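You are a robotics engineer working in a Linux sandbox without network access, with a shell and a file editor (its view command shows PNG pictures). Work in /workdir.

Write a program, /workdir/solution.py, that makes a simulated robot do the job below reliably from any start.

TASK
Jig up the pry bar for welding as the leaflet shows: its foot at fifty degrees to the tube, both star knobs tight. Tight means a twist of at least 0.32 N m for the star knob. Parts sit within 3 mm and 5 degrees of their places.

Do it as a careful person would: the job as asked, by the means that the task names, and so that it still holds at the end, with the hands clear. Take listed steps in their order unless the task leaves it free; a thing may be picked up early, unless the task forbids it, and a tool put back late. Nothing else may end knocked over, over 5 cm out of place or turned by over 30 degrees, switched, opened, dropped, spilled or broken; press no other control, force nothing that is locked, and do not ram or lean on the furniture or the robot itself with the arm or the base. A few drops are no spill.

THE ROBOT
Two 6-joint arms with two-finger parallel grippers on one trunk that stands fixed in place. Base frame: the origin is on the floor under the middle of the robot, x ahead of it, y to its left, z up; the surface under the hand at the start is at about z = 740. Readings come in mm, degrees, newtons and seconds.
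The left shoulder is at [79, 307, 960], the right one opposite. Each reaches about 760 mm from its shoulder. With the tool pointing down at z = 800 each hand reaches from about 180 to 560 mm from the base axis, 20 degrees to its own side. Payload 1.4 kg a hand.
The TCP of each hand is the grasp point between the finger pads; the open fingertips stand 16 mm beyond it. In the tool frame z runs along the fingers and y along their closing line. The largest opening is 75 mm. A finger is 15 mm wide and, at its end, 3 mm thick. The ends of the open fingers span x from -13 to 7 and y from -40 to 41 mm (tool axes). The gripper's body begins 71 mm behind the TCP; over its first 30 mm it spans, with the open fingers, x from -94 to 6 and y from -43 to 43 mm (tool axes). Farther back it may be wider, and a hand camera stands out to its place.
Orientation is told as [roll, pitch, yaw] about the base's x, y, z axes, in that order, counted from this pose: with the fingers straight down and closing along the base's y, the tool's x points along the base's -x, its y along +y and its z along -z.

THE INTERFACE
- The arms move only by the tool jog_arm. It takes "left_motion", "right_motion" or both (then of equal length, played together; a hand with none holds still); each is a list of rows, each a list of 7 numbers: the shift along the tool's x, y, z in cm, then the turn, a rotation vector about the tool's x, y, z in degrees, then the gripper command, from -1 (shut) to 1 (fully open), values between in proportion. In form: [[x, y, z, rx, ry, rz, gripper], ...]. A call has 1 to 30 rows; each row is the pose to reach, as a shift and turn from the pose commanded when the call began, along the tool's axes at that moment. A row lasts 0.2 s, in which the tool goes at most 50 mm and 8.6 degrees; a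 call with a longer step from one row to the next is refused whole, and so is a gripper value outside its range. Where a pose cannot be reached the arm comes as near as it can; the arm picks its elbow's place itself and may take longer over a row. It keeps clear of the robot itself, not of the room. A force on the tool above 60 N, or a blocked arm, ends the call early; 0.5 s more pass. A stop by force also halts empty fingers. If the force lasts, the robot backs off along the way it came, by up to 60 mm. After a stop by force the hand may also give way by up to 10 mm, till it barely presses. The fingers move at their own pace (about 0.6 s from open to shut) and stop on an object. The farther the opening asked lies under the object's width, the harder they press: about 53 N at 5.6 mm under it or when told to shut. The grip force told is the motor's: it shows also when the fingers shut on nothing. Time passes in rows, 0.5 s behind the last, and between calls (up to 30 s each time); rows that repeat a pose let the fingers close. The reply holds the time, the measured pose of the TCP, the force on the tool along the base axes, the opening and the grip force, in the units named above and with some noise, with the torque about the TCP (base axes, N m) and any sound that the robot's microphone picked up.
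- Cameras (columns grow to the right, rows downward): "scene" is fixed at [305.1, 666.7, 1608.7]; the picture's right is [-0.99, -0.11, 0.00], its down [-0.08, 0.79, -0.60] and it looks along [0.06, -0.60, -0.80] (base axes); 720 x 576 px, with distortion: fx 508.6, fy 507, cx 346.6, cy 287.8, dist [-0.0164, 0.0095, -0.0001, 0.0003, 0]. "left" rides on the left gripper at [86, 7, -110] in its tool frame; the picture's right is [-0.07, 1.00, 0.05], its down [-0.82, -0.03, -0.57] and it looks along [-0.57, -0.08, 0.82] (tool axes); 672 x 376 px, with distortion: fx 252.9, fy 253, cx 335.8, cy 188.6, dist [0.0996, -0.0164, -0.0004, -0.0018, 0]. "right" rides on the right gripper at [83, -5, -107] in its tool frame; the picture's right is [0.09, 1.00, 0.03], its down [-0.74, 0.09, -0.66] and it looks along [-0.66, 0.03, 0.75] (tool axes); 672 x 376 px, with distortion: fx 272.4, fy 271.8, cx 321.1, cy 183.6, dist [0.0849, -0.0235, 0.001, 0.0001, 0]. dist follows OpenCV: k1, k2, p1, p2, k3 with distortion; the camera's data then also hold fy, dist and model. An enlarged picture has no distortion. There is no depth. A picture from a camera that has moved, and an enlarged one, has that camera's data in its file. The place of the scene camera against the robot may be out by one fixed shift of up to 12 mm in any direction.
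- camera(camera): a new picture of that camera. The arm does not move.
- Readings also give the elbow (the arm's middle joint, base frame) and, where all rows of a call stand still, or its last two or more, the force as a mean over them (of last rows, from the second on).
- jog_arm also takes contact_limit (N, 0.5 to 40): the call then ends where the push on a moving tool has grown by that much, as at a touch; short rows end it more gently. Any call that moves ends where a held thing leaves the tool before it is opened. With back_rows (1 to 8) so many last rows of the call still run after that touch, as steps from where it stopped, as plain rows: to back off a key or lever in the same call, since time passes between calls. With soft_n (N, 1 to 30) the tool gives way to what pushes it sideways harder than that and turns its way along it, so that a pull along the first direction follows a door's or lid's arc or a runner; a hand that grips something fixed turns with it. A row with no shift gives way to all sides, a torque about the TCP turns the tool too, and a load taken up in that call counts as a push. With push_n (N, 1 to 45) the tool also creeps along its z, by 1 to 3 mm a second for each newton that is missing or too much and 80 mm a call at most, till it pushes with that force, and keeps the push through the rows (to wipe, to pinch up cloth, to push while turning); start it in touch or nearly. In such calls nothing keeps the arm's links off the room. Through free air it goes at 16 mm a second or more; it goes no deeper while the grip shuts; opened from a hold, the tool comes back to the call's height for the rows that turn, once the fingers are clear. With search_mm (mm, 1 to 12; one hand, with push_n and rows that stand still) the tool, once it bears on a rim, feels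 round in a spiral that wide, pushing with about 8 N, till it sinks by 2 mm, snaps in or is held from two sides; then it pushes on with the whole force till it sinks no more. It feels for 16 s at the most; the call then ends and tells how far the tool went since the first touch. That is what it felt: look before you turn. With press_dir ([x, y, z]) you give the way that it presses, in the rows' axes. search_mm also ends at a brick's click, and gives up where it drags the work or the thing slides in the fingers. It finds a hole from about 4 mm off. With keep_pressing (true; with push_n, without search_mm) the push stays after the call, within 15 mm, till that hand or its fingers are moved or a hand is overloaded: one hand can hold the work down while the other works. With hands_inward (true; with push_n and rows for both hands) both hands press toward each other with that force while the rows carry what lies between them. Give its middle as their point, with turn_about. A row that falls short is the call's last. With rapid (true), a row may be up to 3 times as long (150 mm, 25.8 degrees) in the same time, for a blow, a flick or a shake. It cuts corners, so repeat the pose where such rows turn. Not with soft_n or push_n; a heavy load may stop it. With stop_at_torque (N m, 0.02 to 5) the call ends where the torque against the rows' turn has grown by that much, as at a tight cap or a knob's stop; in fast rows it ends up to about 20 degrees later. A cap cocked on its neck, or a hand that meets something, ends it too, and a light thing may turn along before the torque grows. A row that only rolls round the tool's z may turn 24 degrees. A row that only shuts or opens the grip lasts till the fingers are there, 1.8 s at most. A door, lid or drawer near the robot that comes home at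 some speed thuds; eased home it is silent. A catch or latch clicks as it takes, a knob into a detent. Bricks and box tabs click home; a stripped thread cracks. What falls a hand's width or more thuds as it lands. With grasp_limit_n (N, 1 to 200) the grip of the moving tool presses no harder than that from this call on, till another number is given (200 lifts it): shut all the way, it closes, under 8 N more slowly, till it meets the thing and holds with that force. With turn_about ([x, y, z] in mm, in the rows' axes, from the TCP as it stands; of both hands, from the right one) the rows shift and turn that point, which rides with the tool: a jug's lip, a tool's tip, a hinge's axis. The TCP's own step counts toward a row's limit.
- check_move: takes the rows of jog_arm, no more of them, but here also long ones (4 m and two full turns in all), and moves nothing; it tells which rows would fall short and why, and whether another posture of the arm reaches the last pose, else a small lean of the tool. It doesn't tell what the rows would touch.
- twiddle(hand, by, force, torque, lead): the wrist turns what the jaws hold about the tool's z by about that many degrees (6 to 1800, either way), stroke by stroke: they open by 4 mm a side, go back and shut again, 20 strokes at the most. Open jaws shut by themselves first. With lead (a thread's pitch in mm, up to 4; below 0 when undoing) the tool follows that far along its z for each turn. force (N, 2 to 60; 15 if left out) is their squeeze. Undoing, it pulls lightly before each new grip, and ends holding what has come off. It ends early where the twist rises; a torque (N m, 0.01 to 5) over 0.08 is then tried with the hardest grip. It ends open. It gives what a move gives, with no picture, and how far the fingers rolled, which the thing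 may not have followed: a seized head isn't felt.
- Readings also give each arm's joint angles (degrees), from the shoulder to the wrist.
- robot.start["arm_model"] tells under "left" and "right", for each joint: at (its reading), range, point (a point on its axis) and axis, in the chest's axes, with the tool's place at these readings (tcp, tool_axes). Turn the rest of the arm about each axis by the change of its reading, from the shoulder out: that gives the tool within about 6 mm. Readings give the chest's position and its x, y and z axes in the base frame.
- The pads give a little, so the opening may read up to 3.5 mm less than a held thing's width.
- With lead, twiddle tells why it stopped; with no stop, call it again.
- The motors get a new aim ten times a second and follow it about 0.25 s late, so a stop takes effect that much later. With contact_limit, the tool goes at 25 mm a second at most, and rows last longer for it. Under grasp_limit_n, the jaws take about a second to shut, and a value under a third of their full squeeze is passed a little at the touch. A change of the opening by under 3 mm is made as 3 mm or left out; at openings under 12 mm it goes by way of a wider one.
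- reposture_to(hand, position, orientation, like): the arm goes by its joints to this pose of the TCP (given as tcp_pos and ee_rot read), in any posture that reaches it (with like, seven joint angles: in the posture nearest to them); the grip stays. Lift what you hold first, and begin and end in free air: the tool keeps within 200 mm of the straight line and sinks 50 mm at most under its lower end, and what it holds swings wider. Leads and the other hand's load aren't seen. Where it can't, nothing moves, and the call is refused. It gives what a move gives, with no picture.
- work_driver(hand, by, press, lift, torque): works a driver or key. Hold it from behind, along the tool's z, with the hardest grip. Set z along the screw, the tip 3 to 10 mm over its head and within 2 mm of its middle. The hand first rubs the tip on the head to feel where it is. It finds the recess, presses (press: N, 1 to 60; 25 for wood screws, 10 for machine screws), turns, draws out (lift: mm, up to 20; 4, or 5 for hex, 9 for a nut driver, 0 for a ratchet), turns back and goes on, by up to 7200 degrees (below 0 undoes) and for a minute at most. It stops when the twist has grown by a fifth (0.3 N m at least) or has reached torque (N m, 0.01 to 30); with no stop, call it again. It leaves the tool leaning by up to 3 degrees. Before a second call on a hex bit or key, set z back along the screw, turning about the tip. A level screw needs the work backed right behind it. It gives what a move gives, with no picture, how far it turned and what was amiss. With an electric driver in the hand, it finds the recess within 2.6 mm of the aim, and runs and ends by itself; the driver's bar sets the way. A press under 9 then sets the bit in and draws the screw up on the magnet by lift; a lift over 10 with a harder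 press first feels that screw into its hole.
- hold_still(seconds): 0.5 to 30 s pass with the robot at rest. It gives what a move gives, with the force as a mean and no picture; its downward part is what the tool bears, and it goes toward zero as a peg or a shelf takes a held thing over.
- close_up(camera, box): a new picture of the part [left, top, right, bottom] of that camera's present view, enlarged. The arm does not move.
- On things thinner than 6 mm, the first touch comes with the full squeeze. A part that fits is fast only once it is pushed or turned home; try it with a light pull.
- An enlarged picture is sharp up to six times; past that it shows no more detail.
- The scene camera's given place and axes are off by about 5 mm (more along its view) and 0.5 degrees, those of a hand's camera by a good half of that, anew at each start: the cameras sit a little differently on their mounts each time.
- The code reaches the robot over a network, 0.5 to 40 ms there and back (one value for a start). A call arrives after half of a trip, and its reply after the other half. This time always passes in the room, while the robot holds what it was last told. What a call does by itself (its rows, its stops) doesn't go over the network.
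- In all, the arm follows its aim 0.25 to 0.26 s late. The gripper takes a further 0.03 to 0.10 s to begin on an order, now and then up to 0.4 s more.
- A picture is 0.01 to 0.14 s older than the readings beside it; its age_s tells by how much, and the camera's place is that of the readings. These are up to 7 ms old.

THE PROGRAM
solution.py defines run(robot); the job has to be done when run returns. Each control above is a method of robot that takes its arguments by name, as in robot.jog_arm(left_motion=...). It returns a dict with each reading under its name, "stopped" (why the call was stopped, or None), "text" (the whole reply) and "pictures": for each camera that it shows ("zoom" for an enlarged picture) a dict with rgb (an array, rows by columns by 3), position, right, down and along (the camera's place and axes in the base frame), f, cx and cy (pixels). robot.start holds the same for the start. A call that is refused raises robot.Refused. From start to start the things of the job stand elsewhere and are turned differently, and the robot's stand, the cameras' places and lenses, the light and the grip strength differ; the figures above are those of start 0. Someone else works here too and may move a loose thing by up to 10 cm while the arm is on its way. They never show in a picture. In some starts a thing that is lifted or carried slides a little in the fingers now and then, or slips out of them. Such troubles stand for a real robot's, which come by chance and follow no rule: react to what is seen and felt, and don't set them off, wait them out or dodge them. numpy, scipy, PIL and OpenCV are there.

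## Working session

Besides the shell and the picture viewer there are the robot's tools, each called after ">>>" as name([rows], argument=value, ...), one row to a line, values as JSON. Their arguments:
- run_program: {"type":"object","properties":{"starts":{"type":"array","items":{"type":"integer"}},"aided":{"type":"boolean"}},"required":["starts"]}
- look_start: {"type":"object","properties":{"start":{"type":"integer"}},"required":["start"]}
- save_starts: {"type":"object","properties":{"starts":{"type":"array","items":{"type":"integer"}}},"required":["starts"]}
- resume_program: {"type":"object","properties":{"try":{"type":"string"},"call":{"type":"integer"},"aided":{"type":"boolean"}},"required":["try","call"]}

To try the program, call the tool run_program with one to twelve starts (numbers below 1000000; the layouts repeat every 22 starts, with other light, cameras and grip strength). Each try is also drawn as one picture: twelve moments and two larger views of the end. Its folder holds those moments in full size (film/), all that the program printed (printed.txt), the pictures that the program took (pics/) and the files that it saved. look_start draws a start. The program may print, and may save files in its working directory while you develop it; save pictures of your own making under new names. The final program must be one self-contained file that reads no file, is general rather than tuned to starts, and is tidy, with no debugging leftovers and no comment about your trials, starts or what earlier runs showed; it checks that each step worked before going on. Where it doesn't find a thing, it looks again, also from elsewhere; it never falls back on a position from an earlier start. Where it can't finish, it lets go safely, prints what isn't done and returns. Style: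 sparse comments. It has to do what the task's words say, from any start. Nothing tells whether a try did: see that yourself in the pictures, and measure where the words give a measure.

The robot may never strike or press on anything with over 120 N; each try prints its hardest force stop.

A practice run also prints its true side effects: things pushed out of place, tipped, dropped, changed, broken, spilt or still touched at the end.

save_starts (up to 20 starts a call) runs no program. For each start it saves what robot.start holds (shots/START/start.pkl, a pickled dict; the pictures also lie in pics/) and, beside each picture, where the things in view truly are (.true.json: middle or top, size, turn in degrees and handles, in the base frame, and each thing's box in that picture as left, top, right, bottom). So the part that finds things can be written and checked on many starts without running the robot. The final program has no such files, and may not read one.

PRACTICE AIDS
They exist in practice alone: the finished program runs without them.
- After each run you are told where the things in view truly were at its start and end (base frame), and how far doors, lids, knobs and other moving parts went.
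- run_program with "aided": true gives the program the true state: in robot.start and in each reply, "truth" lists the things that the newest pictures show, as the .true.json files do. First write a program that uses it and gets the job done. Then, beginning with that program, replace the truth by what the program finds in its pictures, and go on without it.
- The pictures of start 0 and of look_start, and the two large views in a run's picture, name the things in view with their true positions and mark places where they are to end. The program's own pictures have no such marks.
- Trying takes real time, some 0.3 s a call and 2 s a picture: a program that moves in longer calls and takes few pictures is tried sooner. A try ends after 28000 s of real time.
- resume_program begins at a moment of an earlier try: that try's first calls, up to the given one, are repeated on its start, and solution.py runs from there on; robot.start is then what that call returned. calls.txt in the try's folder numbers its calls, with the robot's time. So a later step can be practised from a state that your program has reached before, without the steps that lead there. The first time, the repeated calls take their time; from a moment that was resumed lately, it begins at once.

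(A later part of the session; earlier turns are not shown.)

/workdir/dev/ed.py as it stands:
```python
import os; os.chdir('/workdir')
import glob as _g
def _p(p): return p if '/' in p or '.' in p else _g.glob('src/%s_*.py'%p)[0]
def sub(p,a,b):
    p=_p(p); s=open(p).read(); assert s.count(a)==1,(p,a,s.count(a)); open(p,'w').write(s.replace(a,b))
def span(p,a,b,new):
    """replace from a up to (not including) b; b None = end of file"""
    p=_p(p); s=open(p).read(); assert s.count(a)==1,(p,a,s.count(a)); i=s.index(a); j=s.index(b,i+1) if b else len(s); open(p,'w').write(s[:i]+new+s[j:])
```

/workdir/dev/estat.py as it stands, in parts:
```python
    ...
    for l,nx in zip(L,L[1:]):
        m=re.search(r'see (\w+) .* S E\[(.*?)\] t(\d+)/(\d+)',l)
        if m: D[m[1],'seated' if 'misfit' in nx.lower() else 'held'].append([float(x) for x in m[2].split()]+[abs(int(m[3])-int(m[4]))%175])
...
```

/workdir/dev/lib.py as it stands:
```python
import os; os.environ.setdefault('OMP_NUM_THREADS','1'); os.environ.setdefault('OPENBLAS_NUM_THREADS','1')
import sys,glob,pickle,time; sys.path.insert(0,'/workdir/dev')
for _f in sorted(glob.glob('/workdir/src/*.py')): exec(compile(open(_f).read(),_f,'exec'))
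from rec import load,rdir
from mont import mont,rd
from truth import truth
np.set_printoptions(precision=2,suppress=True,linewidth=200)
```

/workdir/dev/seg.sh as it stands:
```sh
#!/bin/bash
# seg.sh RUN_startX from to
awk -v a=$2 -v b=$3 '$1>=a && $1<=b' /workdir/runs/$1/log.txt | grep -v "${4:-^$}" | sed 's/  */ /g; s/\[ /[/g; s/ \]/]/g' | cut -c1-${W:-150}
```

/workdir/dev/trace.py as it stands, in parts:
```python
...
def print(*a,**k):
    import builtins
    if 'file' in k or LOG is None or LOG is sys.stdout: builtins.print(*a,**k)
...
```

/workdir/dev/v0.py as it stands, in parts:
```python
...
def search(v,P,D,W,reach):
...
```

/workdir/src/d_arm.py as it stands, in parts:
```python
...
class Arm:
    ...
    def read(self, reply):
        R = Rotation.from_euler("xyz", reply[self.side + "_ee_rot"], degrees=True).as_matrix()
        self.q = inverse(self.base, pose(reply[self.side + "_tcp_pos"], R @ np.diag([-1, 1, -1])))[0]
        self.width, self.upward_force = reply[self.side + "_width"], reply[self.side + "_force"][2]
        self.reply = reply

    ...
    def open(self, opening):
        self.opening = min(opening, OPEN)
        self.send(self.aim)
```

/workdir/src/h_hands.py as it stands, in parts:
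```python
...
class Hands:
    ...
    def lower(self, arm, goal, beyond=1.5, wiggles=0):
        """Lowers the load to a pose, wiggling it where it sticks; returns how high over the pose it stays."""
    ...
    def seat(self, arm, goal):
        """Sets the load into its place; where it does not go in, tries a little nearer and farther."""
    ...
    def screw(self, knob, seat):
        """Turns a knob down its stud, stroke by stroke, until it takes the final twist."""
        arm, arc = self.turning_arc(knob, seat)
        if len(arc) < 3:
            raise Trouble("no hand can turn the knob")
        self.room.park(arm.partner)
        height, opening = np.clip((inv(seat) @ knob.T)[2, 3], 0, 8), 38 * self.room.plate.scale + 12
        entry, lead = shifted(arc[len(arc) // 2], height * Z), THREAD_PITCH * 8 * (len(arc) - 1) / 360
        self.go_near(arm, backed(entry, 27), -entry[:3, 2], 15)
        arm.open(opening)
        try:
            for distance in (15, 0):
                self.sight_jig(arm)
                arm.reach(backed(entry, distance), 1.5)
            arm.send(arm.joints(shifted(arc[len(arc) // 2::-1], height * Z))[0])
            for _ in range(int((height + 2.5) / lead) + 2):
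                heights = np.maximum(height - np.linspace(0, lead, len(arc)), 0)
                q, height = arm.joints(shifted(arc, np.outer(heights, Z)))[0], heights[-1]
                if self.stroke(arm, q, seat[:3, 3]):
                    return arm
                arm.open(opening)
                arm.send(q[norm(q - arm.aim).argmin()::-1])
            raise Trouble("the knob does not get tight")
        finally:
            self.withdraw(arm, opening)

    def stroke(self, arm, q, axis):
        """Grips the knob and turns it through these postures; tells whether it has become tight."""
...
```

```bash
cd /workdir; cat dev/score.py; cat dev/trace.py; du -sh runs/* | sort -h | tail -5; ls runs/048_start115/o | wc -l
```

```text
"""score.py RUNNO... : true end state against the places (aided runs); or: score.py - < 'truly, at the end' lines"""
exec(open('/workdir/dev/lib.py').read())
import re,glob
from rec import load
NAMES={'stop pin':'pin','tube saddle':'saddle','clamp strap':'strap','copper chill block':'chill','angle block':'block','handle tube':'tube','steel sleeve':'sleeve','forged bar foot':'foot','star knob':'knob','jig plate':'plate'}
S=part_shapes(1.0); P=Plate(np.eye(4),1.0)
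NOM=[(p.kind,apply(P.at(p.spot,KNOB_SEAT if p.kind=='knob' else p.height,p.yaw),(S[p.kind].corners.min(0)+S[p.kind].corners.max(0))/2),p.yaw) for st in STEPS for p in st]
def score(tag,T):
    pl=[t for t in T if t[0]=='plate'][0]; T=[t for t in T if t[0] not in(None,'plate')]; M=rot(pl[2]*Z); o=pl[1]-16*Z
    for _ in range(2):
        N=[min((n for n in NOM if n[0]==t[0]),key=lambda n:norm(o+M@n[1]-t[1])) for t in T]
        k=[i for i,t in enumerate(T) if t[0] in('pin','saddle','chill','knob') and norm(o+M@N[i][1]-t[1])<15]
        if len(k)<4: return print(tag,'incomplete')
        a=np.array([N[i][1] for i in k]); b=np.array([T[i][1] for i in k]); za,zb=((x-x.mean(0))@(1,1j,0) for x in (a,b)); c=(zb*za.conj()).sum()/(abs(za)**2).sum()
        yaw=np.degrees(np.angle(c)); M=abs(c)*rot(yaw*Z); o=b.mean(0)-M@a.mean(0)
    D=[(t[0],(t[1]-o-M@n[1])@rot((yaw+n[2])*Z),wrap(t[2]-yaw-n[2]),t[3]) for t,n in zip(T,N)]
    print(tag,len(T),'max %.1f'%max(norm(d[1]) for d in D),'tilt %d'%max(min(d[3],180-d[3]) for d in D),*['%s %s/%d'%(d[0][:2],','.join('%.1f'%v for v in d[1]),round(d[2])*(d[0]!='sleeve')) for d in D if d[0] in('tube','foot','sleeve')],'st',*['%.1f/%d'%(norm(d[1]),round(d[2])) for d in D if d[0]=='strap'],'kz',*['%.1f'%d[1][2] for d in D if d[0]=='knob'])
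if sys.argv[1]=='-':
    for l in sys.stdin:
        w=l.split(); v=w[1:]; score(w[0],[(v[i],np.array(v[i+1:i+4],float),float(v[i+4]),0) for i in range(0,len(v),5)])
else:
    for d in sorted(sum((glob.glob('/workdir/runs/%s*'%a) for a in sys.argv[1:]),[])):
        if not open(d+'/log.txt').read().strip().endswith('14 2'): continue
        r=[x[2] for x in load(d,False) if isinstance(x[2],dict) and len(x[2].get('truth',[]))>12][-1]
        score(d[-11:].replace('start',''),[(NAMES.get(t['name']),np.array(t['centre'],float),t.get('yaw',0),t.get('tilt',0)) for t in r['truth']])
"""Dev-only tracing: exec'd after the sources."""
import io
LOG=None; SHOTS=[]; ROBOT=None; JOB=None; LAST={}
def say(*a): print('%4d %4d'%(ROBOT.n,LAST.get('t',0)),*a,file=LOG)
def wrapm(cls,name,before=None,after=None):
    f=getattr(cls,name)
    @functools.wraps(f)
    def g(*a,**k):
        if before: before(*a,**k)
        r=f(*a,**k)
        if after: after(r,*a,**k)
        return r
    setattr(cls,name,g)
def _draw(im,v,shape,T,col):
    i,_=shape.visible(apply(inv(T),v.eye)); s=shape
    a=v.project(apply(T,s.points[i]-s.tangents[i]*s.lengths[i,None]*.25)); b=v.project(apply(T,s.points[i]+s.tangents[i]*s.lengths[i,None]*.25))
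    for p,q in zip(a,b):
        if max(np.abs(p).max(),np.abs(q).max())<3000: cv2.line(im,tuple(int(x*16) for x in p),tuple(int(x*16) for x in q),col,1,cv2.LINE_AA,4)
def shot(tag,fit,things):
    os.makedirs('o',exist_ok=True); ims=[]
    for v,sh in zip(fit.views,fit.shifts):
        im=v.rgb.copy()
        for t,T in things:
            if t.kind=='plate':
                for p in v.project(apply(T,MARK_POINTS*t.scale)):
                    if np.abs(p).max()<3000: cv2.circle(im,tuple(int(x*16) for x in p),10,(0,255,0),-1,cv2.LINE_AA,4)
            else: _draw(im,v,t.shape,shifted(T,sh),(255,0,255))
        im=cv2.resize(im,(672 if v.arm else 470,376),interpolation=cv2.INTER_AREA)
        ims.append(im)
    if ims:
        im=np.hstack(ims); cv2.putText(im,'%d %s %.2f'%(ROBOT.n,tag,fit.support),(4,22),0,.8,(255,255,0),2); cv2.imwrite('o/%04d_%s.jpg'%(ROBOT.n,tag),im[...,::-1])
NAMES={'stop pin':'pin','tube saddle':'saddle','clamp strap':'strap','copper chill block':'chill','angle block':'block','handle tube':'tube','steel sleeve':'sleeve','forged bar foot':'foot','star knob':'knob','jig plate':'plate'}
def mid(p,T=None): return apply(p.T if T is None else T,(p.shape.corners.min(0)+p.shape.corners.max(0))/2)
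def start_truth(): return [dict(t,kind=NAMES.get(t['name'])) for t in ROBOT.start.get('truth',[])]
def tie_truth(job):
    """the similarity that takes true places into the program's frame"""
    R=job.room; T=start_truth(); pl=[t for t in T if t['kind']=='plate']
    if not pl or hasattr(job,'tie'): return
    s=pl[0]['size'][0]/400; o=np.r_[pl[0]['centre'][:2],pl[0]['foot_top_z'][0]+PLATE_TOP*s]; O=R.plate.T[:3,3].copy(); k=R.plate.scale/s; d=[]
    for p in R.parts:
        c=[np.array(t['centre'])-o for t in T if t['kind']==p.kind]
        if c: c=min(c,key=lambda c:norm(c-mid(p)+O)); d.append(wrap(heading(mid(p)-O)-heading(c)))
    job.tie=(o,O,k*rot(np.median(d)*Z)); say('tie scale %.3f yaw %.1f'%(k,np.median(d)),(O-o).round())
def true_of(part):
    if not hasattr(JOB,'tie') or not hasattr(ROBOT,'start') or not isinstance(vars(ROBOT).get('last'),dict): return None
    o,O,M=JOB.tie; c=[dict(t,c=O+M@(t['centre']-o)) for t in ROBOT.last.get('truth',[]) if NAMES.get(t['name'])==part.kind]
    return min(c,key=lambda t:norm(t['c']-mid(part))) if c else None
def err(part,T=None):
    t=true_of(part); T=part.T if T is None else T
    return '' if t is None else 'E%s t%d/%d'%(((mid(part,T)-t['c'])@(JOB.room.plate.T[:3,:3] if part.kind!='foot' else T[:3,:3])).round(1),round(angle_between(T[:3,2],Z)),t['tilt'])
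def extra(r): return [l[:110] for l in r['text'].split('\n') if not l.startswith(('stops so far','left_','right_','chest','time','left joints','right joints'))]
class _P(pickle.Pickler):
    def persistent_id(s,o):
        if o is ROBOT: return 'robot'
        if isinstance(o,type) and globals().get(o.__name__) is o and o.__module__==Job.__module__: return o.__name__
class _U(pickle.Unpickler):
    def persistent_load(s,p): return ROBOT if p=='robot' else globals()[p]
def checkpoint(*a,**k):
    if JOB is None: return
    os.makedirs('cp',exist_ok=True); _P(open('cp/%04d.pkl'%ROBOT.n,'wb')).dump({k:v for k,v in vars(JOB).items() if k!='planners'})
def restore(path):
    global JOB
    ROBOT.n=int(path[-8:-4]); JOB=Job.__new__(Job); vars(JOB).update(_U(open(path,'rb')).load()); R=JOB.room; R.shapes=part_shapes(R.plate.scale)
    for p in R.parts: p.shape=R.shapes[p.kind]
    for a in R.arms: a.read(a.reply)
    JOB.set_up(); return JOB
def trace(robot):
    global LOG,ROBOT
    from rec import Rec
    ROBOT=robot if type(robot).__name__=='Replay' else Rec(robot); LOG=open('log.txt','w',buffering=1); cv2.setNumThreads(1)
    def fit_after(r,s,things,views,*a,**k): s.views=views; s.things=[(t,s.motion@t.T) for t in things]; LAST['fit']=s
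    wrapm(Fit,'__init__',after=fit_after)
    def job_init(r,s,*a):
        global JOB
        JOB=s
    wrapm(Job,'__init__',after=job_init)
    def rd(r,s,reply):
        LAST['t']=reply['time']; e=extra(reply)
        if e and ROBOT.n and LAST.get('said')!=ROBOT.n: LAST['said']=ROBOT.n; say('   >',s.side[0],' | '.join(e))
    wrapm(Arm,'read',after=rd)
    Trouble.__init__=lambda s,*a:(Exception.__init__(s,*a),say('TROUBLE',a[0]),isinstance(s,Lost) and 'fit' in LAST and shot('lost',LAST['fit'],LAST['fit'].things))[0]
    def loc_b(s,part,*a,**k): LAST['T']=part.T
    def loc_a(fit,s,part,views,spread,sl):
        arm=next((v.arm for v in views if v.arm),None)
        R=arm.tool[:3,:3] if arm else np.eye(3); say('    see',part.kind,arm.side[0] if arm else '-','%.2f'%fit.support,(fit.found/(fit.expected+1)).round(1),'d',((part.centre-apply(LAST['T'],part.shape.centre))@R).round(1),(rotvec(part.T@inv(LAST['T']))@R).round(1),'sc %.1f'%norm(fit.shifts[-1]),'L' if sl>1 else 'S',err(part)); shot(part.kind,fit,[(part,part.T)])
        if 1:
            pickle.dump(dict(n=ROBOT.n,prior=LAST['T'],spread=spread,true=true_of(part),found=fit.found,held=bool(arm and arm.load is part),kind=part.kind,T=part.T,scale=s.room.plate.scale,slack=sl,views=[dict(jpg=cv2.imencode('.jpg',v.rgb,[1,96])[1],f=v.f,cx=v.middle[0]+.5,cy=v.middle[1]+.5,T=v.T,arm=bool(v.arm),cover=(s.room.standing(part)+v.robot_body).between(part.centre,v.eye,part.shape.radius+15).solids) for v in views]),open('looks.pkl','ab'))
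    wrapm(Hands,'locate',loc_b,loc_a)
    def sj(fit,s,arm,*a,**k):
        f=fit or LAST['fit']; p=arm.tool[:3,3]; say('    jig' if fit else '    NOJIG',arm.side[0],'%.2f %d'%(f.support,f.found.sum()),(apply(f.motion,p)-p).round(1),rotvec(f.motion).round(1)); shot('jig',f,f.things)
    wrapm(Hands,'sight_jig',after=sj)
    wrapm(Hands,'follow_jig',lambda s:LAST.update(P=s.room.plate.T),lambda r,s:LAST['P'] is s.room.plate.T or say('PLATE MOVED %.1f mm %.2f deg'%gap(LAST['P'],s.room.plate.T)))
    wrapm(Hands,'pick',lambda s,arm,part,h,l:say(' pick',part.kind,arm.side,'cost %.1f lean %d'%(h.cost,angle_between((h.pose@h.grip)[:3,2],-Z)),part.centre.round(),h.grip[:3,3].round(),h.grip[:3,2].round(1)))
    wrapm(Hands,'grasp',after=lambda r,s,arm,part,grip,width,*a:say('  grasped %.1f of %.1f'%(arm.width,width),(inv(arm.tool)@part.T@grip)[:3,3].round(1)))
    wrapm(Hands,'hand_over',lambda s,g,*a:(checkpoint(),say(' hand over from',g.side)))
    wrapm(Hands,'seat',lambda s,arm,goal,*a:(checkpoint(),say(' seat',arm.load.kind,arm.side,'lean %d'%angle_between((goal@inv(arm.grip))[:3,2],-Z))))
    wrapm(Hands,'aim',after=lambda r,s,arm,goal,h,*a:setattr(arm.load,'T',arm.tool@arm.grip) or say('  aimed',(inv(goal)@arm.load.T)[:3,3].round(1),rotvec(inv(goal)@arm.load.T).round(1),err(arm.load)))
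    def sh(r,arm,*a,**k):
        if 'goal' in LAST and arm.load: LAST['trail'].append('%.1f/%.1f'%(apply(arm.tool@arm.grip-LAST['goal'],arm.load.shape.centre)[2],(arm.tool-arm.tool_at(arm.aim))[2,3]))
    wrapm(Arm,'send',after=sh)
    wrapm(Hands,'lower',lambda s,arm,goal,*a,**k:LAST.update(goal=goal,trail=[]),lambda r,s,arm,goal,*a,**k:(LAST.pop('goal'),say('  lowered' if r<3 else '  BLOCKED',' '.join(LAST['trail']),(inv(goal)@arm.tool@arm.grip)[:3,3].round(1),arm.reply[arm.side+'_force'])))
    wrapm(Hands,'turning_arc',after=lambda r,s,*a:say(' arc',r[0].side,len(r[1]),len(r[1]) and round(angle_between(r[1][0,:3,2],-Z))))
    wrapm(Hands,'stroke',after=lambda r,s,arm,*a:say('  TIGHT' if r else '    stroke',arm.reply[arm.side+'_force'],arm.reply[arm.side+'_ft_torque']))
    wrapm(Hands,'drag',lambda s,arm,p:say('DRAG',arm.side,p.kind,p.centre.round()))
    wrapm(Hands,'true_up',lambda *a:say(' true up'))
    def limit(s):
        st=len(s.filled)+len(s.tight); LAST.setdefault('seen',collections.Counter())[st]+=1; LAST.setdefault('t0',ROBOT.start['time'])
        if LAST['seen'][st]>6 or LAST.get('t',0)-LAST['t0']>2400: raise RuntimeError('DEV LIMIT')
    wrapm(Job,'advance',limit); wrapm(Job,'advance',checkpoint)
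    wrapm(Job,'put_aside',lambda s:say('PUT ASIDE'))
    wrapm(Job,'take_stock',after=lambda r,s:(say('STOCK boards',len(s.room.fixtures)-2,'missing',missing_kinds(s.room)),tie_truth(s)))
    wrapm(Job,'look_round',after=lambda r,s,c,rad:say('LOOKED',c.round(),round(rad),'missing',missing_kinds(s.room)))
    wrapm(Job,'sits',after=lambda r,s,part,place:(r and part not in s.room.parts) or say("misfit" if r else 'MISFIT',part.kind,'%.1f mm %.1f deg'%s.misfit(part,place),(apply(inv(s.goals(place)[0]),part.centre)-part.shape.centre).round(1),err(part)))
    return ROBOT
def dev_run(robot,body):
    """Starts afresh, or from the checkpoint named in /workdir/resume.txt when the robot's clock is past zero."""
    import traceback,resource
    r=trace(robot)
    try:
        if robot.start['time']>1: job=restore('/workdir/runs/'+min(open('/workdir/resume.txt').read().split(),key=lambda c:abs(robot.start['time']-float([l.split() for l in open('/workdir/runs/'+c.split('/')[0]+'/calls.txt') if l.split()[0]==str(int(c[-8:-4]))][0][1]))))
        else: job=Job(r); job.get_ready()
        body(job)
    except Exception: say('CRASH',traceback.format_exc(-3) if 'DEV LIMIT' not in traceback.format_exc() else 'DEV LIMIT')
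    say('END cpu %d mem %d'%(time.process_time(),resource.getrusage(0).ru_maxrss//1000),len(JOB.filled),len(JOB.tight))
def print(*a,**k):
    import builtins
    if 'file' in k or LOG is None or LOG is sys.stdout: builtins.print(*a,**k)
SETBACKS=(Trouble,)
614M	runs/033_start49
652M	runs/038_start71
671M	runs/031_start52
682M	runs/033_start51
874M	runs/031_start48
236
```

```bash
cd /workdir; dev/seg.sh 048_start115 900 1151 | cut -c1-170 | head -90
```

```text
 903 1019 stroke [-13.3, 5.9, 2.4] [-0.12, -0.76, 0.08]
 907 1027 stroke [-10.1, 5.5, 4.7] [0.09, 0.03, -0.05]
 911 1035 stroke [-13.8, 6.1, 1.5] [-0.09, -0.34, 0.06]
 915 1044 stroke [-7.9, 4.3, 2.4] [0.07, -0.2, 0.0]
 919 1052 stroke [7.1, 1.7, 3.5] [0.25, -0.3, 0.05]
 923 1060 stroke [-15.7, 7.0, 2.2] [-0.23, -0.7, 0.06]
 927 1067 stroke [1.5, 1.6, 4.1] [0.14, -0.05, 0.04]
 931 1075 stroke [-6.1, 5.4, 2.5] [0.01, -0.47, 0.06]
 935 1084 stroke [-14.0, 5.0, 3.8] [0.23, -0.35, 0.09]
 939 1092 stroke [-13.2, 6.6, 4.5] [-0.15, -0.69, 0.06]
 943 1100 stroke [-15.0, 4.6, 1.4] [0.1, -0.17, 0.05]
 947 1107 stroke [-12.7, 6.3, 0.7] [-0.2, -0.63, 0.05]
 951 1116 stroke [-14.9, 6.4, 2.5] [-0.09, -0.75, 0.06]
 955 1125 stroke [-14.0, 7.6, 3.1] [-0.13, -0.68, 0.07]
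 959 1133 stroke [9.5, 0.2, 6.0] [0.29, -0.05, -0.04]
 963 1142 stroke [-14.7, 7.5, 3.2] [-0.13, -0.67, 0.08]
 967 1151 stroke [-13.2, 5.4, 1.8] [-0.13, -0.53, 0.12]
 971 1160 stroke [-13.0, 4.6, 2.9] [0.23, -0.16, 0.11]
 975 1169 stroke [-11.2, 6.3, 2.0] [-0.08, -0.35, 0.03]
 979 1178 stroke [-12.9, 5.8, 2.1] [0.18, -0.25, 0.09]
 983 1186 stroke [-11.6, 6.0, 1.7] [-0.21, -0.56, 0.06]
 987 1194 > l stopped in row 8 (left hand): the torque grew by the amount asked; the commanded pose is now the measured one
 988 1200 stroke [5.4, 0.9, 6.3] [0.53, -0.43, 0.57]
 992 1206 > l stopped in row 2 (left hand): the torque grew by the amount asked; the commanded pose is now the measured one
 993 1208 > l stopped in row 4 (left hand): the torque grew by the amount asked; the commanded pose is now the measured one
 995 1209 TIGHT [-7.4, 3.1, 0.9] [0.07, -0.23, -0.05]
 999 1212 see knob l 0.69 [0.6 0.8] d [3.1 0.2 3.1] [7.2 -0.5 6.6] sc 1.2 L E[-0.2 0.1 2.1] t1/0
1000 1212 jig l 0.60 560 [1.2 0.2 1.6] [-0.1 -0.2 0.2]
1002 1212 see knob l 0.69 [0.7 0.7] d [1.8 -0.1 1.3] [0.1 0. -0.1] sc 0.4 S E[0.1 0.3 -0.1] t1/0
1002 1212 misfit knob 0.1 mm 0.6 deg [0.1 -0. -0.] E[0.1 0.3 -0.1] t1/0
1003 1212 arc left 17 30
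1006 1217 jig l 0.71 1433 [-0.6 1.5 -0.7] [-0.4 -0. -0.2]
1008 1218 jig l 0.70 1341 [0.3 -0.2 -0.5] [0. 0.1 0.]
1012 1228 stroke [-2.4, 2.6, 0.8] [0.26, 0.41, 0.07]
1016 1238 stroke [-11.0, 7.3, 0.8] [-0.47, -0.25, 0.09]
1020 1248 stroke [-10.2, 5.7, -0.7] [-0.39, 0.21, 0.11]
1024 1257 stroke [-11.7, 6.2, 0.0] [-0.32, -0.48, 0.09]
1028 1268 stroke [-11.7, 5.6, 0.0] [-0.41, -0.43, 0.07]
1032 1278 stroke [-8.1, 4.8, -0.4] [0.05, 0.13, 0.08]
1036 1288 stroke [-10.2, 5.0, -0.2] [-0.32, -0.13, 0.08]
1040 1299 stroke [-11.7, 5.0, -0.5] [-0.34, -0.4, 0.07]
1044 1310 stroke [-8.5, 5.0, -0.6] [-0.14, 0.5, 0.1]
1048 1320 stroke [-8.9, 5.4, -0.9] [-0.13, 0.28, 0.06]
1052 1330 stroke [-10.4, 6.1, 0.0] [-0.23, 0.35, 0.14]
1056 1341 stroke [-6.7, 5.3, 0.2] [0.01, 0.54, 0.09]
1060 1351 stroke [1.2, 0.6, 0.4] [0.18, 0.63, 0.13]
1064 1361 stroke [-9.2, 4.7, -0.7] [-0.07, 0.3, 0.09]
1068 1369 > l stopped in row 3 (left hand): the torque grew by the amount asked; the commanded pose is now the measured one
1069 1374 > l stopped in row 19 (left hand): the torque grew by the amount asked; the commanded pose is now the measured one
1071 1376 TIGHT [2.6, -2.0, 0.1] [0.26, 0.4, 0.08]
1075 1378 see knob l 0.72 [0.8 0.7] d [1.3 -0.2 2.9] [-12.3 -0.3 -20.3] sc 0.4 L E[0.3 0.3 1.3] t1/0
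1076 1378 jig l 0.64 1285 [-0.3 0.2 0.4] [-0.1 -0.2 0.1]
1078 1378 see knob l 0.72 [0.8 0.7] d [0.3 -0.1 0.3] [0.3 0.4 -0.1] sc 0.2 S E[0.5 0.3 0.8] t1/0
1078 1378 MISFIT knob 2.9 mm 0.5 deg [0.1 0.4 2.9] E[0.5 0.3 0.8] t1/0
1083 1388 jig l 0.64 1798 [0.3 1. -1.4] [-0.2 0. 0.]
1086 1390 jig l 0.67 1999 [1.5 2.7 0.8] [-0.2 -0.1 0.4]
1089 1397 jig l 0.68 1219 [0.4 1.7 0.1] [-0.4 -0. 0.1]
1090 1397 see knob l 0.74 [0.8 0.7 0.7 0.8] d [0.1 -0.2 -0.] [0.2 0. 0.6] sc 0.0 S E[0.6 0.1 0.8] t1/0
1090 1397 MISFIT knob 2.9 mm 0.6 deg [0.1 0.2 2.9] E[0.6 0.1 0.8] t1/0
1090 1397 TROUBLE the knob binds before it is down on its strap
1091 1397 arc left 17 30
1094 1403 jig l 0.65 1307 [-1.2 -0. -0.8] [-0.4 -0.1 -0.2]
1097 1406 jig l 0.65 1231 [-0.5 -0.7 -0.7] [0. 0. -0.1]
1102 1416 stroke [-9.9, 6.9, -0.2] [-0.36, 0.17, 0.11]
1106 1426 stroke [-9.2, 7.2, 2.7] [-0.31, 0.37, 0.11]
1110 1437 stroke [-5.5, 5.5, 2.0] [0.14, 0.95, 0.11]
1114 1447 stroke [-8.8, 7.7, 2.9] [-0.39, 0.03, 0.1]
1118 1457 stroke [-9.2, 7.6, 0.0] [-0.02, 0.28, 0.13]
1122 1468 stroke [-9.1, 7.5, 1.9] [-0.52, 0.05, 0.12]
1126 1476 > l stopped in row 6 (left hand): the torque grew by the amount asked; the commanded pose is now the measured one
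1127 1482 > l stopped in row 11 (left hand): the torque grew by the amount asked; the commanded pose is now the measured one
1129 1483 TIGHT [1.0, -1.1, 1.2] [-0.03, -0.05, -0.04]
1133 1486 see knob l 0.72 [0.8 0.7] d [1.8 2.9 -0.5] [22.7 0.2 39.3] sc 2.0 L E[0.6 -3.2 2.4] t0/0
1134 1486 jig l 0.65 1306 [1.3 2.4 0.8] [-0.1 -0. 0.2]
1136 1486 see knob l 0.70 [0.8 0.4] d [0.5 -2.7 0.8] [0.4 0.7 0.6] sc 0.3 S E[2.1 -1. 1.4] t1/0
1136 1486 MISFIT knob 2.4 mm 0.7 deg [1.7 -0.9 1.5] E[2.1 -1. 1.4] t1/0
1141 1496 jig l 0.65 1730 [0.7 1.2 -0.1] [-0.1 -0. 0.2]
1144 1501 jig l 0.66 1740 [-1.6 -0.1 -0.9] [-0.4 -0.2 -0.4]
1147 1504 jig l 0.66 1371 [-0.1 1.8 -0.5] [-0.5 0. 0.1]
1148 1504 see knob l 0.74 [0.8 0.7 0.8 0.8] d [0.4 1.7 1.6] [-0.4 0.4 -0.] sc 0.0 S E[0.5 0.3 0.2] t1/0
1148 1504 misfit knob 0.5 mm 0.6 deg [0.1 0.4 0.3] E[0.5 0.3 0.2] t1/0
1151 1512 END cpu 144 mem 274 14 2
```

```bash
cd /workdir; grep -n "strap\|knob\| arc" runs/048_start115/log.txt | grep -i "misfit\|seat\|arc" | cut -c1-150; dev/seg.sh 048_start115 800 900 | grep -v " jig\| see" | cut -c1-200; ls runs/048_start115/o | tail -25; sed -n 1064,1076p runs/048_start115/calls.txt | cut -c1-250
```

```text
237: 658  737  seat strap right lean 30
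247: 684  764 misfit strap 0.6 mm 0.3 deg [ 0.1 -0.6  0.2] E[ 0.5 -0.2  0.3] t0/0
265: 735  819  seat strap right lean 44
279: 770  855 misfit strap 0.5 mm 0.4 deg [-0.1 -0.4 -0.2] E[-0.2  0.2 -0. ] t0/0
289: 799  888  seat knob left lean 30
301: 822  905 misfit knob 1.7 mm 0.1 deg [-0.3  0.3  1.7] E[0.1 0.3 0.1] t0/0
307: 836  917  seat knob left lean 43
319: 859  933 misfit knob 1.8 mm 0.2 deg [ 0.  -0.   1.8] E[0.  0.3 0.3] t0/0
320: 860  933  arc left 12 46
360:1002 1212 misfit knob 0.1 mm 0.6 deg [ 0.1 -0.  -0. ] E[ 0.1  0.3 -0.1] t1/0
361:1003 1212  arc left 17 30
384:1078 1378 MISFIT knob 2.9 mm 0.5 deg [0.1 0.4 2.9] E[0.5 0.3 0.8] t1/0
389:1090 1397 MISFIT knob 2.9 mm 0.6 deg [0.1 0.2 2.9] E[0.6 0.1 0.8] t1/0
391:1091 1397  arc left 17 30
406:1136 1486 MISFIT knob 2.4 mm 0.7 deg [ 1.7 -0.9  1.5] E[ 2.1 -1.   1.4] t1/0
411:1148 1504 misfit knob 0.5 mm 0.6 deg [0.1 0.4 0.3] E[0.5 0.3 0.2] t1/0
 813 898 aimed [0.8 -0.2 9.5] [0.1 -0.2 0.1] E[0.6 0.2 -0.1] t0/1
 817 902 lowered 8.6/0.7 2.2/-2.2 1.3/0.4 1.4/1.5 [0.3 -0.4 1.4] [6.7, -4.5, 4.7]
 822 905 misfit knob 1.7 mm 0.1 deg [-0.3 0.3 1.7] E[0.1 0.3 0.1] t0/0
 823 905 pick knob left cost 2.4 lean 44 [685. 286. 768.] [-7. -0. 20.] [0.7 0. -0.7]
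 833 916 grasped 34.5 of 33.1 [-0.2 0.2 -0.3]
 836 917 seat knob left lean 43
 850 926 aimed [0.3 -0. 9.5] [-1.1 0.4 -0.8] E[0.3 1.6 -0.1] t1/1
 854 931 lowered 7.5/0.6 4.2/0.8 1.2/1.3 0.5/1.7 [0.7 0.1 0.5] [-13.0, 4.9, 2.1]
 859 933 misfit knob 1.8 mm 0.2 deg [0. -0. 1.8] E[0. 0.3 0.3] t0/0
 860 933 arc left 12 46
 871 950 stroke [-12.8, 5.4, 3.3] [0.32, -0.4, 0.06]
 875 958 stroke [-14.5, 7.3, -0.2] [-0.29, -0.78, 0.1]
 879 967 stroke [-1.0, 4.1, 6.0] [0.23, -0.36, 0.07]
 883 976 stroke [-13.1, 7.4, 4.3] [0.0, -0.65, 0.1]
 887 985 stroke [-2.3, 6.2, 4.4] [-0.22, -0.55, 0.01]
 891 993 stroke [-13.5, 6.9, 2.5] [-0.13, -0.78, 0.11]
 895 1002 stroke [-13.6, 5.0, 3.0] [0.24, -0.5, 0.04]
 899 1010 stroke [-14.4, 6.7, 4.3] [-0.17, -0.7, 0.08]
0857_jig.jpg
0859_knob.jpg
0863_jig.jpg
0866_jig.jpg
0999_knob.jpg
1000_jig.jpg
1002_knob.jpg
1006_jig.jpg
1008_jig.jpg
1075_knob.jpg
1076_jig.jpg
1078_knob.jpg
1083_jig.jpg
1086_jig.jpg
1089_jig.jpg
1090_knob.jpg
1094_jig.jpg
1097_jig.jpg
1133_knob.jpg
1134_jig.jpg
1136_knob.jpg
1141_jig.jpg
1144_jig.jpg
1147_jig.jpg
1148_knob.jpg
1064 1361.8 s jog_arm
1065 1362.7 s jog_arm
1066 1366.8 s jog_arm
1067 1368.2 s jog_arm
1068 1369.3 s jog_arm
1069 1374.5 s jog_arm
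1070 1375.4 s jog_arm
1071 1376.2 s jog_arm
1072 1377.1 s jog_arm
1073 1378.5 s jog_arm
1074 1378.5 s close_up
1075 1378.6 s close_up
1076 1378.7 s close_up
```

```bash
cd /workdir; grep -l binds runs/*/log.txt; cat > dev/kn.py <<'E'
"""kn.py RUN...: per knob: total turn, rows of the stops, measured height at the end"""
import sys,glob,re
for d in sorted(sum((glob.glob('/workdir/runs/%s*/log.txt'%a) for a in sys.argv[1:]),[])):
    out=[];cur=None
    for l in open(d):
        w=l.split()
        if len(w)<3: continue
        if w[2]=='arc': cur=dict(n=int(w[4]),tot=0,ev='',part=0,h=None); out.append(cur)
        elif cur is None: continue
        elif 'torque grew' in l:
            r=int(re.search(r'row (\d+)',l)[1]); cur['part']+=r*(8 if not cur['part'] else 3.2); cur['ev']+=' %d'%r
        elif w[2]=='stroke': cur['tot']+=8*(cur['n']-1); cur['ev']+=';' if cur['ev'] else ''; cur['part']=0
        elif w[2]=='TIGHT': cur['tot']+=cur['part']; cur['ev']+='T'
        elif w[2].lower()=='misfit' and w[3]=='knob': cur['h']=re.search(r'\[(.*?)\]',l)[1].split()[2]
    if out: print(d[14:-8].replace('start',''),' | '.join('%4d%s h%s'%(c['tot'],re.sub(';{4,}',lambda m:';x%d'%len(m[0]),c['ev']),c['h']) for c in out))
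E
python dev/kn.py 037 038 039 041 046 048
```

```text
runs/048_start115/log.txt
037_44 2068 22; 2 9T h-0.1 | 2062 21; 2 7T h0.1
037_57 2614 21; 2 7T h-0.8 | 2628 23; 3 9T h0.5
037_58 1875 21; 2 6T h0.1 | 1880 19; 3 10T h0.1
037_67 2062 21; 2 7T h0.8 | 2062 22; 2 7T h0.8
037_69 2585 19 13T h0.6 | 2572 19 9T h-0.7
037_70 1872 18; 2 5T h-0.1 | 1856 19 15T h0.2
037_74 2632 23; 3 10T h-0.4 | 2632 23; 3 10T h-0.3
037_75 2313 8 13T h0.7 | 2296 7 10T h0.3
037_85 1948 10 9T h0.1 | 1950 11 7T h-0.1
037_87 2118 7 12T h-0.3 | 2115 7 11T h-0.4
038_50 2068 14; 2 4T h0.2 | 2068 23; 2 9T h-0.2
038_68 2059 21; 2 6T h0.6 | 2062 22; 2 7T h0.5
038_71 2646 7 12T h-0.2 | 2686 11 12T h-0.6
038_72 2081 16; 2 8T h0.2 | 2076 3 9T h-0.
038_73 2694 10 12T h-0.2 | 2680 8 10T h0.3
038_76 1953 9 13T h0.3 | 1944 9 10T h0.3
038_77 2358 14 12T h-1. | 2372 8 9T h-0.4
038_79 2614 21; 2 7T h-0.1 | 2632 23; 3 10T h0.3
038_81 2454 3 12T h0.1 | 2460 15; 2 4T h0.3
038_86 2516 14; 3 9T h-0.4 | 2515 11 11T h0.2
039_100 2216 16 20T h1.3 | 2195 17 11T h0.5
039_106 2654 7 12T h-0. | 2635 3 6T h-0.3
039_109 2124 7 14T h-0.5 | 2126 8 12T h-0.3
039_64 2526 3 12T h-0.2 | 2523 12 11T h-0.4
039_80 1878 20; 2 7T h-0.3 | 1859 18; 2 6T h-0.2
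039_82 2128 7 15T h-0.1 | 2120 7 15T h0.4
039_84 2640 6 10T h-0.3 | 2635 3 6T h-0.1
039_88 2065 21; 2 8T h-0.1 | 2062 22; 2 7T h-0.1
039_99 2377 16 13T h-0.7 | 2384 9 10T h-0.5
041_101 2638 3 12T h0.1 | 2628 23; 3 9T h0.8
041_103 2472 6 10T h-0.3 | 2467 16; 2 6T h-0.3
041_105 2544 15 10T h-0. | 2558 16 12T h0.1
041_107 1961 10 13T h0.9 | 1945 10 8T h-0.2
041_91 2604 20; 2 4T h-0.3 | 2611 21; 2 6T h-0.4
041_92 1836 17 14T h0.4 | 1833 17 13T h-0.5
041_93 2702 3 12T h-0.3 | 2681 14; 2 8T h0.1
041_95 2723 10 21T h-0.2 | 2694 9 12T h-0.
041_96 2635 3 11T h-0.5 | 2632 3 10T h-0.
041_98 1950 9 12T h1. | 1955 10 11T h0.4
046_102 1843 16 11T h0.7 | 1824 18; 2 hNone
046_110 2099 3 16T h0.2 |    0 hNone
046_112 2076 22; 3 9T h0. | 2056 21; 2 5T h-0.9
046_113 2604 20; 2 4T h-0.3 | 1104 hNone
046_114 1848 18 15T h0.4 | 1868 19; 2 4T h-0.
046_116 2075 16; 2 6T h0.1 | 1840 hNone
046_117 1056 hNone
046_118 2638 3 12T h-0.7 | 1472 hNone
046_119  736 hNone
048_104 2110 6 12T h-0.1 | 2123 9 11T h0.1
048_115 2668 8; 2 4T h-0. | 1876 3 19T h2.9 |  851 6 11T h0.3
048_117 2718 22; 3 17T h-0.7 | 2713 11 13T h0.3
048_120 1958 10 12T h-0.2 | 1960 11 10T h0.1
048_121 2377 16 13T h-0.6 | 2376 12;;; 8 10T h1.
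048_122 2176 15 10T h0.1 | 2198 17 12T h0.6
048_123 2627 23; 2 11T h0.4 | 2611 21; 2 6T h0.1
048_124 1875 20; 2 6T h-0.5 | 1851 6 11T h-0.1
```

```bash
cd /workdir; du -sh runs/031_start48/* ; for d in runs/0[0-3]*_* runs/04[0-7]_*; do rm -rf $d/pics $d/film $d/o $d/looks.pkl; case $d in runs/039_start93|runs/041_*|runs/046_*|runs/047_*) ;; *) rm -rf $d/cp $d/rec.pkl;; esac; done; du -sh runs shots worlds /tmp 2>/dev/null
python - <<'E'
exec(open('/workdir/dev/ed.py').read())
sub('h','''            for _ in range(int((height + 2.5) / lead) + 2):''','''            proofs = 0
            for _ in range(int((height + 3.5) / lead) + 3):''')
sub('h','''                if self.stroke(arm, q, seat[:3, 3]):
                    return arm''','''                proofs = proofs + 1 if self.stroke(arm, q, seat[:3, 3]) else 0
                if proofs == 2:
                    return arm''')
sub('h','''until it takes the final twist."""''','''until it takes the final twist in two grips running."""''')
E
cat src/d_arm.py
```

```text
56K	runs/031_start48/calls.txt
805M	runs/031_start48/cp
1.4M	runs/031_start48/film.png
76K	runs/031_start48/log.txt
68M	runs/031_start48/o
0	runs/031_start48/printed.txt
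4.0K	runs/031_start48/solution.py
3.6G	runs
122M	shots
26M	worlds
114M	/tmp


# -------------------------------------------------------------------- arms

class Trouble(Exception):
    """A step did not go as planned."""


class Lost(Trouble):
    def __init__(self, part):
        super().__init__(f"the {part.kind} is not where it was")
        self.part = part


OPEN = 75.0
# How far the joints' zeros, the arm's foot, the camera's mount, the sag, the tool and the plate's size may be off.
ERROR_SPREAD = np.r_[0.5, 0.6, 0.7, 3, 1.5, 2, 13, 13, 10, 0.35, 0.5, 0.6, 3, 3, 3, 0.3, 0.3, 0.3,
                     0.1, 0.1, 0.3, 0.2, 1, 2.3, 2.5, 1]
SAG = np.array([0.17, 0.15, 0.62, 0.48])
TRUNK_LEAN = -0.9 * Y
JOINT_PLAY, LAG_LIMIT = 0.09, 22.0
# The weights of the heavier parts in N, and by how many degrees a N m bends each joint.
WEIGHT = {"tube": 4.0, "foot": 6.5, "block": 3.0, "strap": 2.0, "saddle": 1.5}
SOFTNESS = np.array([0, 0.1, 0.2, 2.6, 2.6, 2.6])


class Arm:
    """One arm: its readings, its moves, and a model of where its hand truly is."""

    def __init__(self, robot, side):
        self.robot, self.side, self.sign = robot, side, 1 if side == "left" else -1
        self.base = np.round(robot.start["chest position"]) + (60, 300 * self.sign, 0)
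        self.read(robot.start)
        self.aim, self.opening, self.adrift = self.q, OPEN, False
        picture = robot.start["pictures"][side]
        self.given_mount = inv(forward(self.base, self.q)) @ camera_pose(picture)
        self.lens = View(picture, np.eye(4), None)
        self.error, self.fix = np.zeros(len(ERROR_SPREAD)), np.eye(4)
        self.sightings, self.mount_fit = [], None
        self.partner, self.load, self.grip = None, None, None
        self.housing = apply(self.given_mount, box((-12, 12), (-12, 12), (-26, 0)))
        self.fittings = MOTOR + Body.of(self.housing, rod((-16, 0, -121), self.housing.mean(0), 6))
        fingers, rest = Body(jaws(OPEN).solids[:-1]).skin(18), (PALM + self.fittings).skin(18)
        self.fitting_points, self.outline = self.fittings.skin(11), np.vstack([fingers, rest])
        self.jaw_travel = np.vstack([np.sign(fingers) * Y / 2, 0 * rest])
        rays = at_height(np.stack(np.meshgrid(np.linspace(-1.05, 1.05, 43), np.linspace(-0.55, 0.55, 23)), -1), 1)
        hidden = jaws(OPEN).hides(apply(self.given_mount, 300 * rays.reshape(-1, 3)), self.given_mount[:3, 3], -4)
        self.window = np.float32(~hidden).reshape(rays.shape[:2])

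    def read(self, reply):
        R = Rotation.from_euler("xyz", reply[self.side + "_ee_rot"], degrees=True).as_matrix()
        self.q = inverse(self.base, pose(reply[self.side + "_tcp_pos"], R @ np.diag([-1, 1, -1])))[0]
        self.width, self.upward_force = reply[self.side + "_width"], reply[self.side + "_force"][2]
        self.reply = reply

    def read_picture(self, picture):
        """A picture tells the arm's posture afresh."""
        self.q = inverse(self.base, camera_pose(picture) @ inv(self.given_mount))[0]

    def foot(self, error):
        return self.fix @ pose(self.base + error[6:9], rot(TRUNK_LEAN + error[9:12]))

    @staticmethod
    def flex(q, error):
        """By how much the joints truly stand off their readings."""
        lift, elbow, pitch = np.moveaxis(np.radians(np.cumsum(q[..., 1:4], -1)), -1, 0)
        swing, none = np.radians(q[..., 4]), 0 * lift
        hand = np.sin(pitch) * np.cos(swing)
        fore = np.sin(elbow - np.radians(FOREARM_BEND)) + 0.3 * hand - 1
        levers = np.stack([none, 1.5 * np.sin(lift) + fore, fore, hand, np.cos(pitch) * np.sin(swing), none], -1)
        drift = nudge(q, error[22:25] + (4.19 * error[3], -0.77 * error[5], -0.77 * error[3]))
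        drift /= np.maximum(np.abs(drift).max(-1, keepdims=True) / 8.6, 1)
        return error[:6] + levers * np.r_[0, SAG + error[18:22], 0] + drift

    def frames(self, q, error=None):
        error = self.error if error is None else error
        return self.foot(error) @ np.array(link_frames(0 * X, q + self.flex(q, error)))

    def tool_at(self, q, error=None):
        return self.frames(q, error)[-1]

    @property
    def tool(self):
        return self.tool_at(self.q)

    def mount(self, error=None):
        error = self.error if error is None else error
        return shifted(turned(self.given_mount, error[15:18], self.given_mount[:3, 3]), error[12:15])

    def joints(self, T, rounds=6):
        """The joint readings that truly bring the tool to these poses, and their margin to the joints' ends."""
        true, margin = inverse(0 * X, inv(self.foot(self.error)) @ T)
        q = true
        for _ in range(rounds):
            q = true - self.flex(q, self.error)
        straight = (np.minimum(q, true)[..., 2] - FOREARM_BEND - 10) / 2
        ends = np.minimum(q - LOW, HIGH - q).min(-1)
        return q, np.min([ends - 6 * (ends < 1), straight, margin + 1], 0)

    def body(self, q=None, fittings=True):
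        frames = self.frames(self.q if q is None else q)
        hand = (jaws(self.width) + (self.fittings if fittings else Body())).moved(frames[-1])
        return sum((link.moved(frame) for link, frame in zip(LINKS, frames)), hand)

    def cargo(self):
        return self.load.shape.body.moved(self.tool @ self.grip) if self.load else Body()

    def droop(self, q):
        """By how much the joints give under the load in these postures."""
        if not self.load:
            return 0 * q
        nudged = forward(self.base, q[..., None, :] + np.eye(7, 6) / 10) @ self.grip
        heights = apply(nudged, [self.load.shape.filling[0].mean(0)])[..., 0, 2]
        return np.degrees(heights[..., 6:] - heights[..., :6]) / 100 * WEIGHT.get(self.load.kind, 0) * SOFTNESS

    def note(self, view, fit):
        """Keeps where a picture of a known thing shows the hand's camera to have been."""
        nudged = self.tool_at(view.q + JOINT_PLAY * np.eye(6)) @ inv(self.tool_at(view.q))
        play = np.c_[apply(nudged, [fit.centre])[:, 0] - fit.centre, rotvec(nudged)]
        whiten = np.linalg.inv(np.linalg.cholesky(fit.covariance + play.T @ play))
        self.sightings.append((view.q, inv(view.T) @ fit.motion, fit.centre, whiten))

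    def note_fingers(self, views):
        """Finds the camera's place on the hand from where it sees the open fingers."""
        for view in views:
            view.T, view.robot_body = self.given_mount, Body()
        fingers = Thing("finger", finger_shape(OPEN), np.eye(4))
        fit = Fit([fingers], views, spread=(6, 0.3), reaches=(9, 5, 2.5, 1))
        fit.covariance += np.diag(np.repeat((0.3, 0.3), 3) ** 2)
        self.mount_fit = fit if fit.support > 0.35 else None

    def calibrate(self, origin, size_spread=1e-5):
        """Fits the model to all sightings; returns by what factor the plate is larger than assumed."""
        q, seen, centres, whiten = (np.array(column) for column in zip(*self.sightings))
        self.fix = np.eye(4)

        def misses(x):
            error = x * ERROR_SPREAD
            cameras = self.tool_at(q, error) @ self.mount(error)
            cameras[:, :3, 3] = origin + (cameras[:, :3, 3] - origin) / (1 + error[-1] * size_spread)
            motion = cameras @ seen
            table = (whiten @ np.c_[apply(motion, centres[:, None])[:, 0] - centres, rotvec(motion)][..., None])[..., 0]
            if self.mount_fit:
                fit = self.mount_fit
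                motion = self.mount(error) @ inv(self.given_mount) @ fit.motion
                miss = np.r_[apply(motion, fit.centre) - fit.centre, rotvec(motion)]
                table = np.vstack([table, np.linalg.solve(np.linalg.cholesky(fit.covariance), miss)])
            return table

        x = np.zeros(len(ERROR_SPREAD))
        for tolerance in (1e7, 1e4, 500, 60, 25, 25):
            table = misses(x)
            weight = np.repeat(1 / (1 + (table ** 2).sum(1) / tolerance), 6)
            J = np.stack([(misses(x + step) - table).ravel() / 1e-3 for step in 1e-3 * np.eye(len(x))], 1)
            x = x - np.linalg.solve(J.T @ (J * weight[:, None]) + np.eye(len(x)), J.T @ (weight * table.ravel()) + x)
        self.error = x * ERROR_SPREAD
        return 1 + self.error[-1] * size_spread

    def eased(self, path):
        """The waypoints, with the tool leaned as little as keeps the arm's pitch joints off their ends."""
        spare = np.array([4, -90, -90, -90, 4, 4])
        tools = self.tool_at(np.clip(path, LOW + spare, HIGH - spare))
        if self.joints(tools, 3)[1].min() > 0:
            return path
        turns = np.multiply.outer(np.outer(np.arange(0, 7, 0.5), (1, -1)).ravel(), rot(path[:, :1] * Z) @ Y)
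        q, margin = self.joints(turned(tools, turns, tools[:, :3, 3]))
        best = (np.minimum(margin, -0.5) - norm(turns) / 10).argmax(0)
        return path + q[best, np.arange(len(path))] - q[0]

    def play(self, path, **options):
        steps = inv(forward(self.base, self.aim)) @ forward(self.base, path)
        motion = np.c_[steps[:, :3, 3] / 10, rotvec(steps), np.full(len(path), 2 * self.opening / OPEN - 1)]
        try:
            reply = self.robot.jog_arm(**{self.side + "_motion": motion.tolist()}, **options)
        except self.robot.Refused as refusal:
            raise Trouble(f"a move of the {self.side} arm was refused: {refusal}") from None
        for arm in (self, self.partner):
            arm.read(reply)
        stopped = reply["stopped"] or "out of reach" * ("out of reach" in reply["text"])
        self.aim = self.q if stopped else path[-1]
        self.adrift |= any(reason in stopped for reason in ("out of reach", "force on the tool", "blocked"))
        if self.adrift:
            self.settle()
        return stopped

    def settle(self):
        """Commands the measured pose, since a hard stop leaves the commanded one unknown."""
        position, orientation, like = (self.reply[self.side + key] for key in ("_tcp_pos", "_ee_rot", "_joint angles"))
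        with contextlib.suppress(self.robot.Refused):
            self.robot.reposture_to(hand=self.side, position=position, orientation=orientation, like=like)
            self.aim, self.adrift = self.q, False

    def send(self, path, **options):
        """Plays joint waypoints, one a row; returns why the arm stopped early, if it did."""
        path = np.clip(self.eased(np.reshape(path, (-1, 6))), LOW - 1, HIGH + 1)
        for rows in np.array_split(path, -(-len(path) // 30)):
            if stopped := self.play(rows, **options):
                break
        if stopped and self.load:
            self.play([self.aim] * 4)
        if self.load and self.width < 2.5:
            raise Lost(self.unload())
        return stopped

    def unload(self):
        part, self.load = self.load, None
        part.T = self.tool @ self.grip
        return part

    def rows(self, corners, step=45.0, turn=8.0):
        """Waypoints through the corners of a joint path that start and end gently."""
        fine = np.concatenate([np.linspace(a, b, 30) for a, b in zip([self.aim] + list(corners), corners)])
        tools = forward(self.base, fine)
        distance, angle = gap(tools[:-1], tools[1:])
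        clock = np.r_[0, np.cumsum(np.maximum(distance / step, angle / turn) + 1e-9)]
        count = int(np.ceil(clock[-1] + 0.99))
        pace = np.r_[0.5, np.ones(count - 2), 0.5] if count > 1 else np.ones(1)
        times = np.cumsum(pace) / pace.sum() * clock[-1]
        return np.stack([np.interp(times, clock, column) for column in fine.T], 1)

    def line(self, T):
        """Moves the tool straight to a pose, as far as the arm reaches; returns why it stopped early, if it did."""
        distance, angle = gap(self.tool, T)
        q, margin = self.joints(blend(self.tool, T, np.linspace(0, 1, int(max(distance / 12, angle / 5)) + 2)))
        q = q[1:max(np.cumprod(margin > min(margin[0] - 1, -2)).sum(), 2)]
        return self.send(q - self.droop(q))

    def reach(self, T, tolerance=3.0):
        """Moves the tool straight to a pose and makes up for the joints' lag, but does not push on if held up."""
        stopped, last_miss = self.line(T), np.inf if self.load else 12
        for attempt in range(5):
            miss, turn = (T - self.tool)[:3, 3], rotvec(T @ inv(self.tool))
            if stopped or not tolerance + 0.7 * attempt < norm(miss) < max(6, 0.8 * last_miss):
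                break
            last_miss, share = norm(miss), min(0.9, 8 / norm(miss))
            stopped = self.shift(share * miss, unit(turn) * min(share * norm(turn), 2.5), T[:3, 3])
        if stopped:
            raise Trouble(f"the {self.side} arm was stopped: {stopped}")

    def displaced(self, shift, turn=0 * X, about=0 * X):
        """The arm's aim changed by small steps, wherever the tool has got to."""
        aim = self.tool_at(self.aim)
        return self.aim + self.joints(shifted(turned(aim, turn, about), shift))[0] - self.joints(aim)[0]

    def shift(self, shift, turn=0 * X, about=0 * X):
        at_ease = self.q - self.droop(self.q)
        lag = (self.tool_at(self.aim) - self.tool_at(at_ease))[:3, 3]
        if norm(lag) > LAG_LIMIT and lag @ shift > 0:
            self.send(self.rows([at_ease], 8))
            raise Trouble(f"something holds the {self.side} hand up")
        return self.send(self.rows([self.displaced(shift, turn, about)], 8))

    def open(self, opening):
        self.opening = min(opening, OPEN)
        self.send(self.aim)
```

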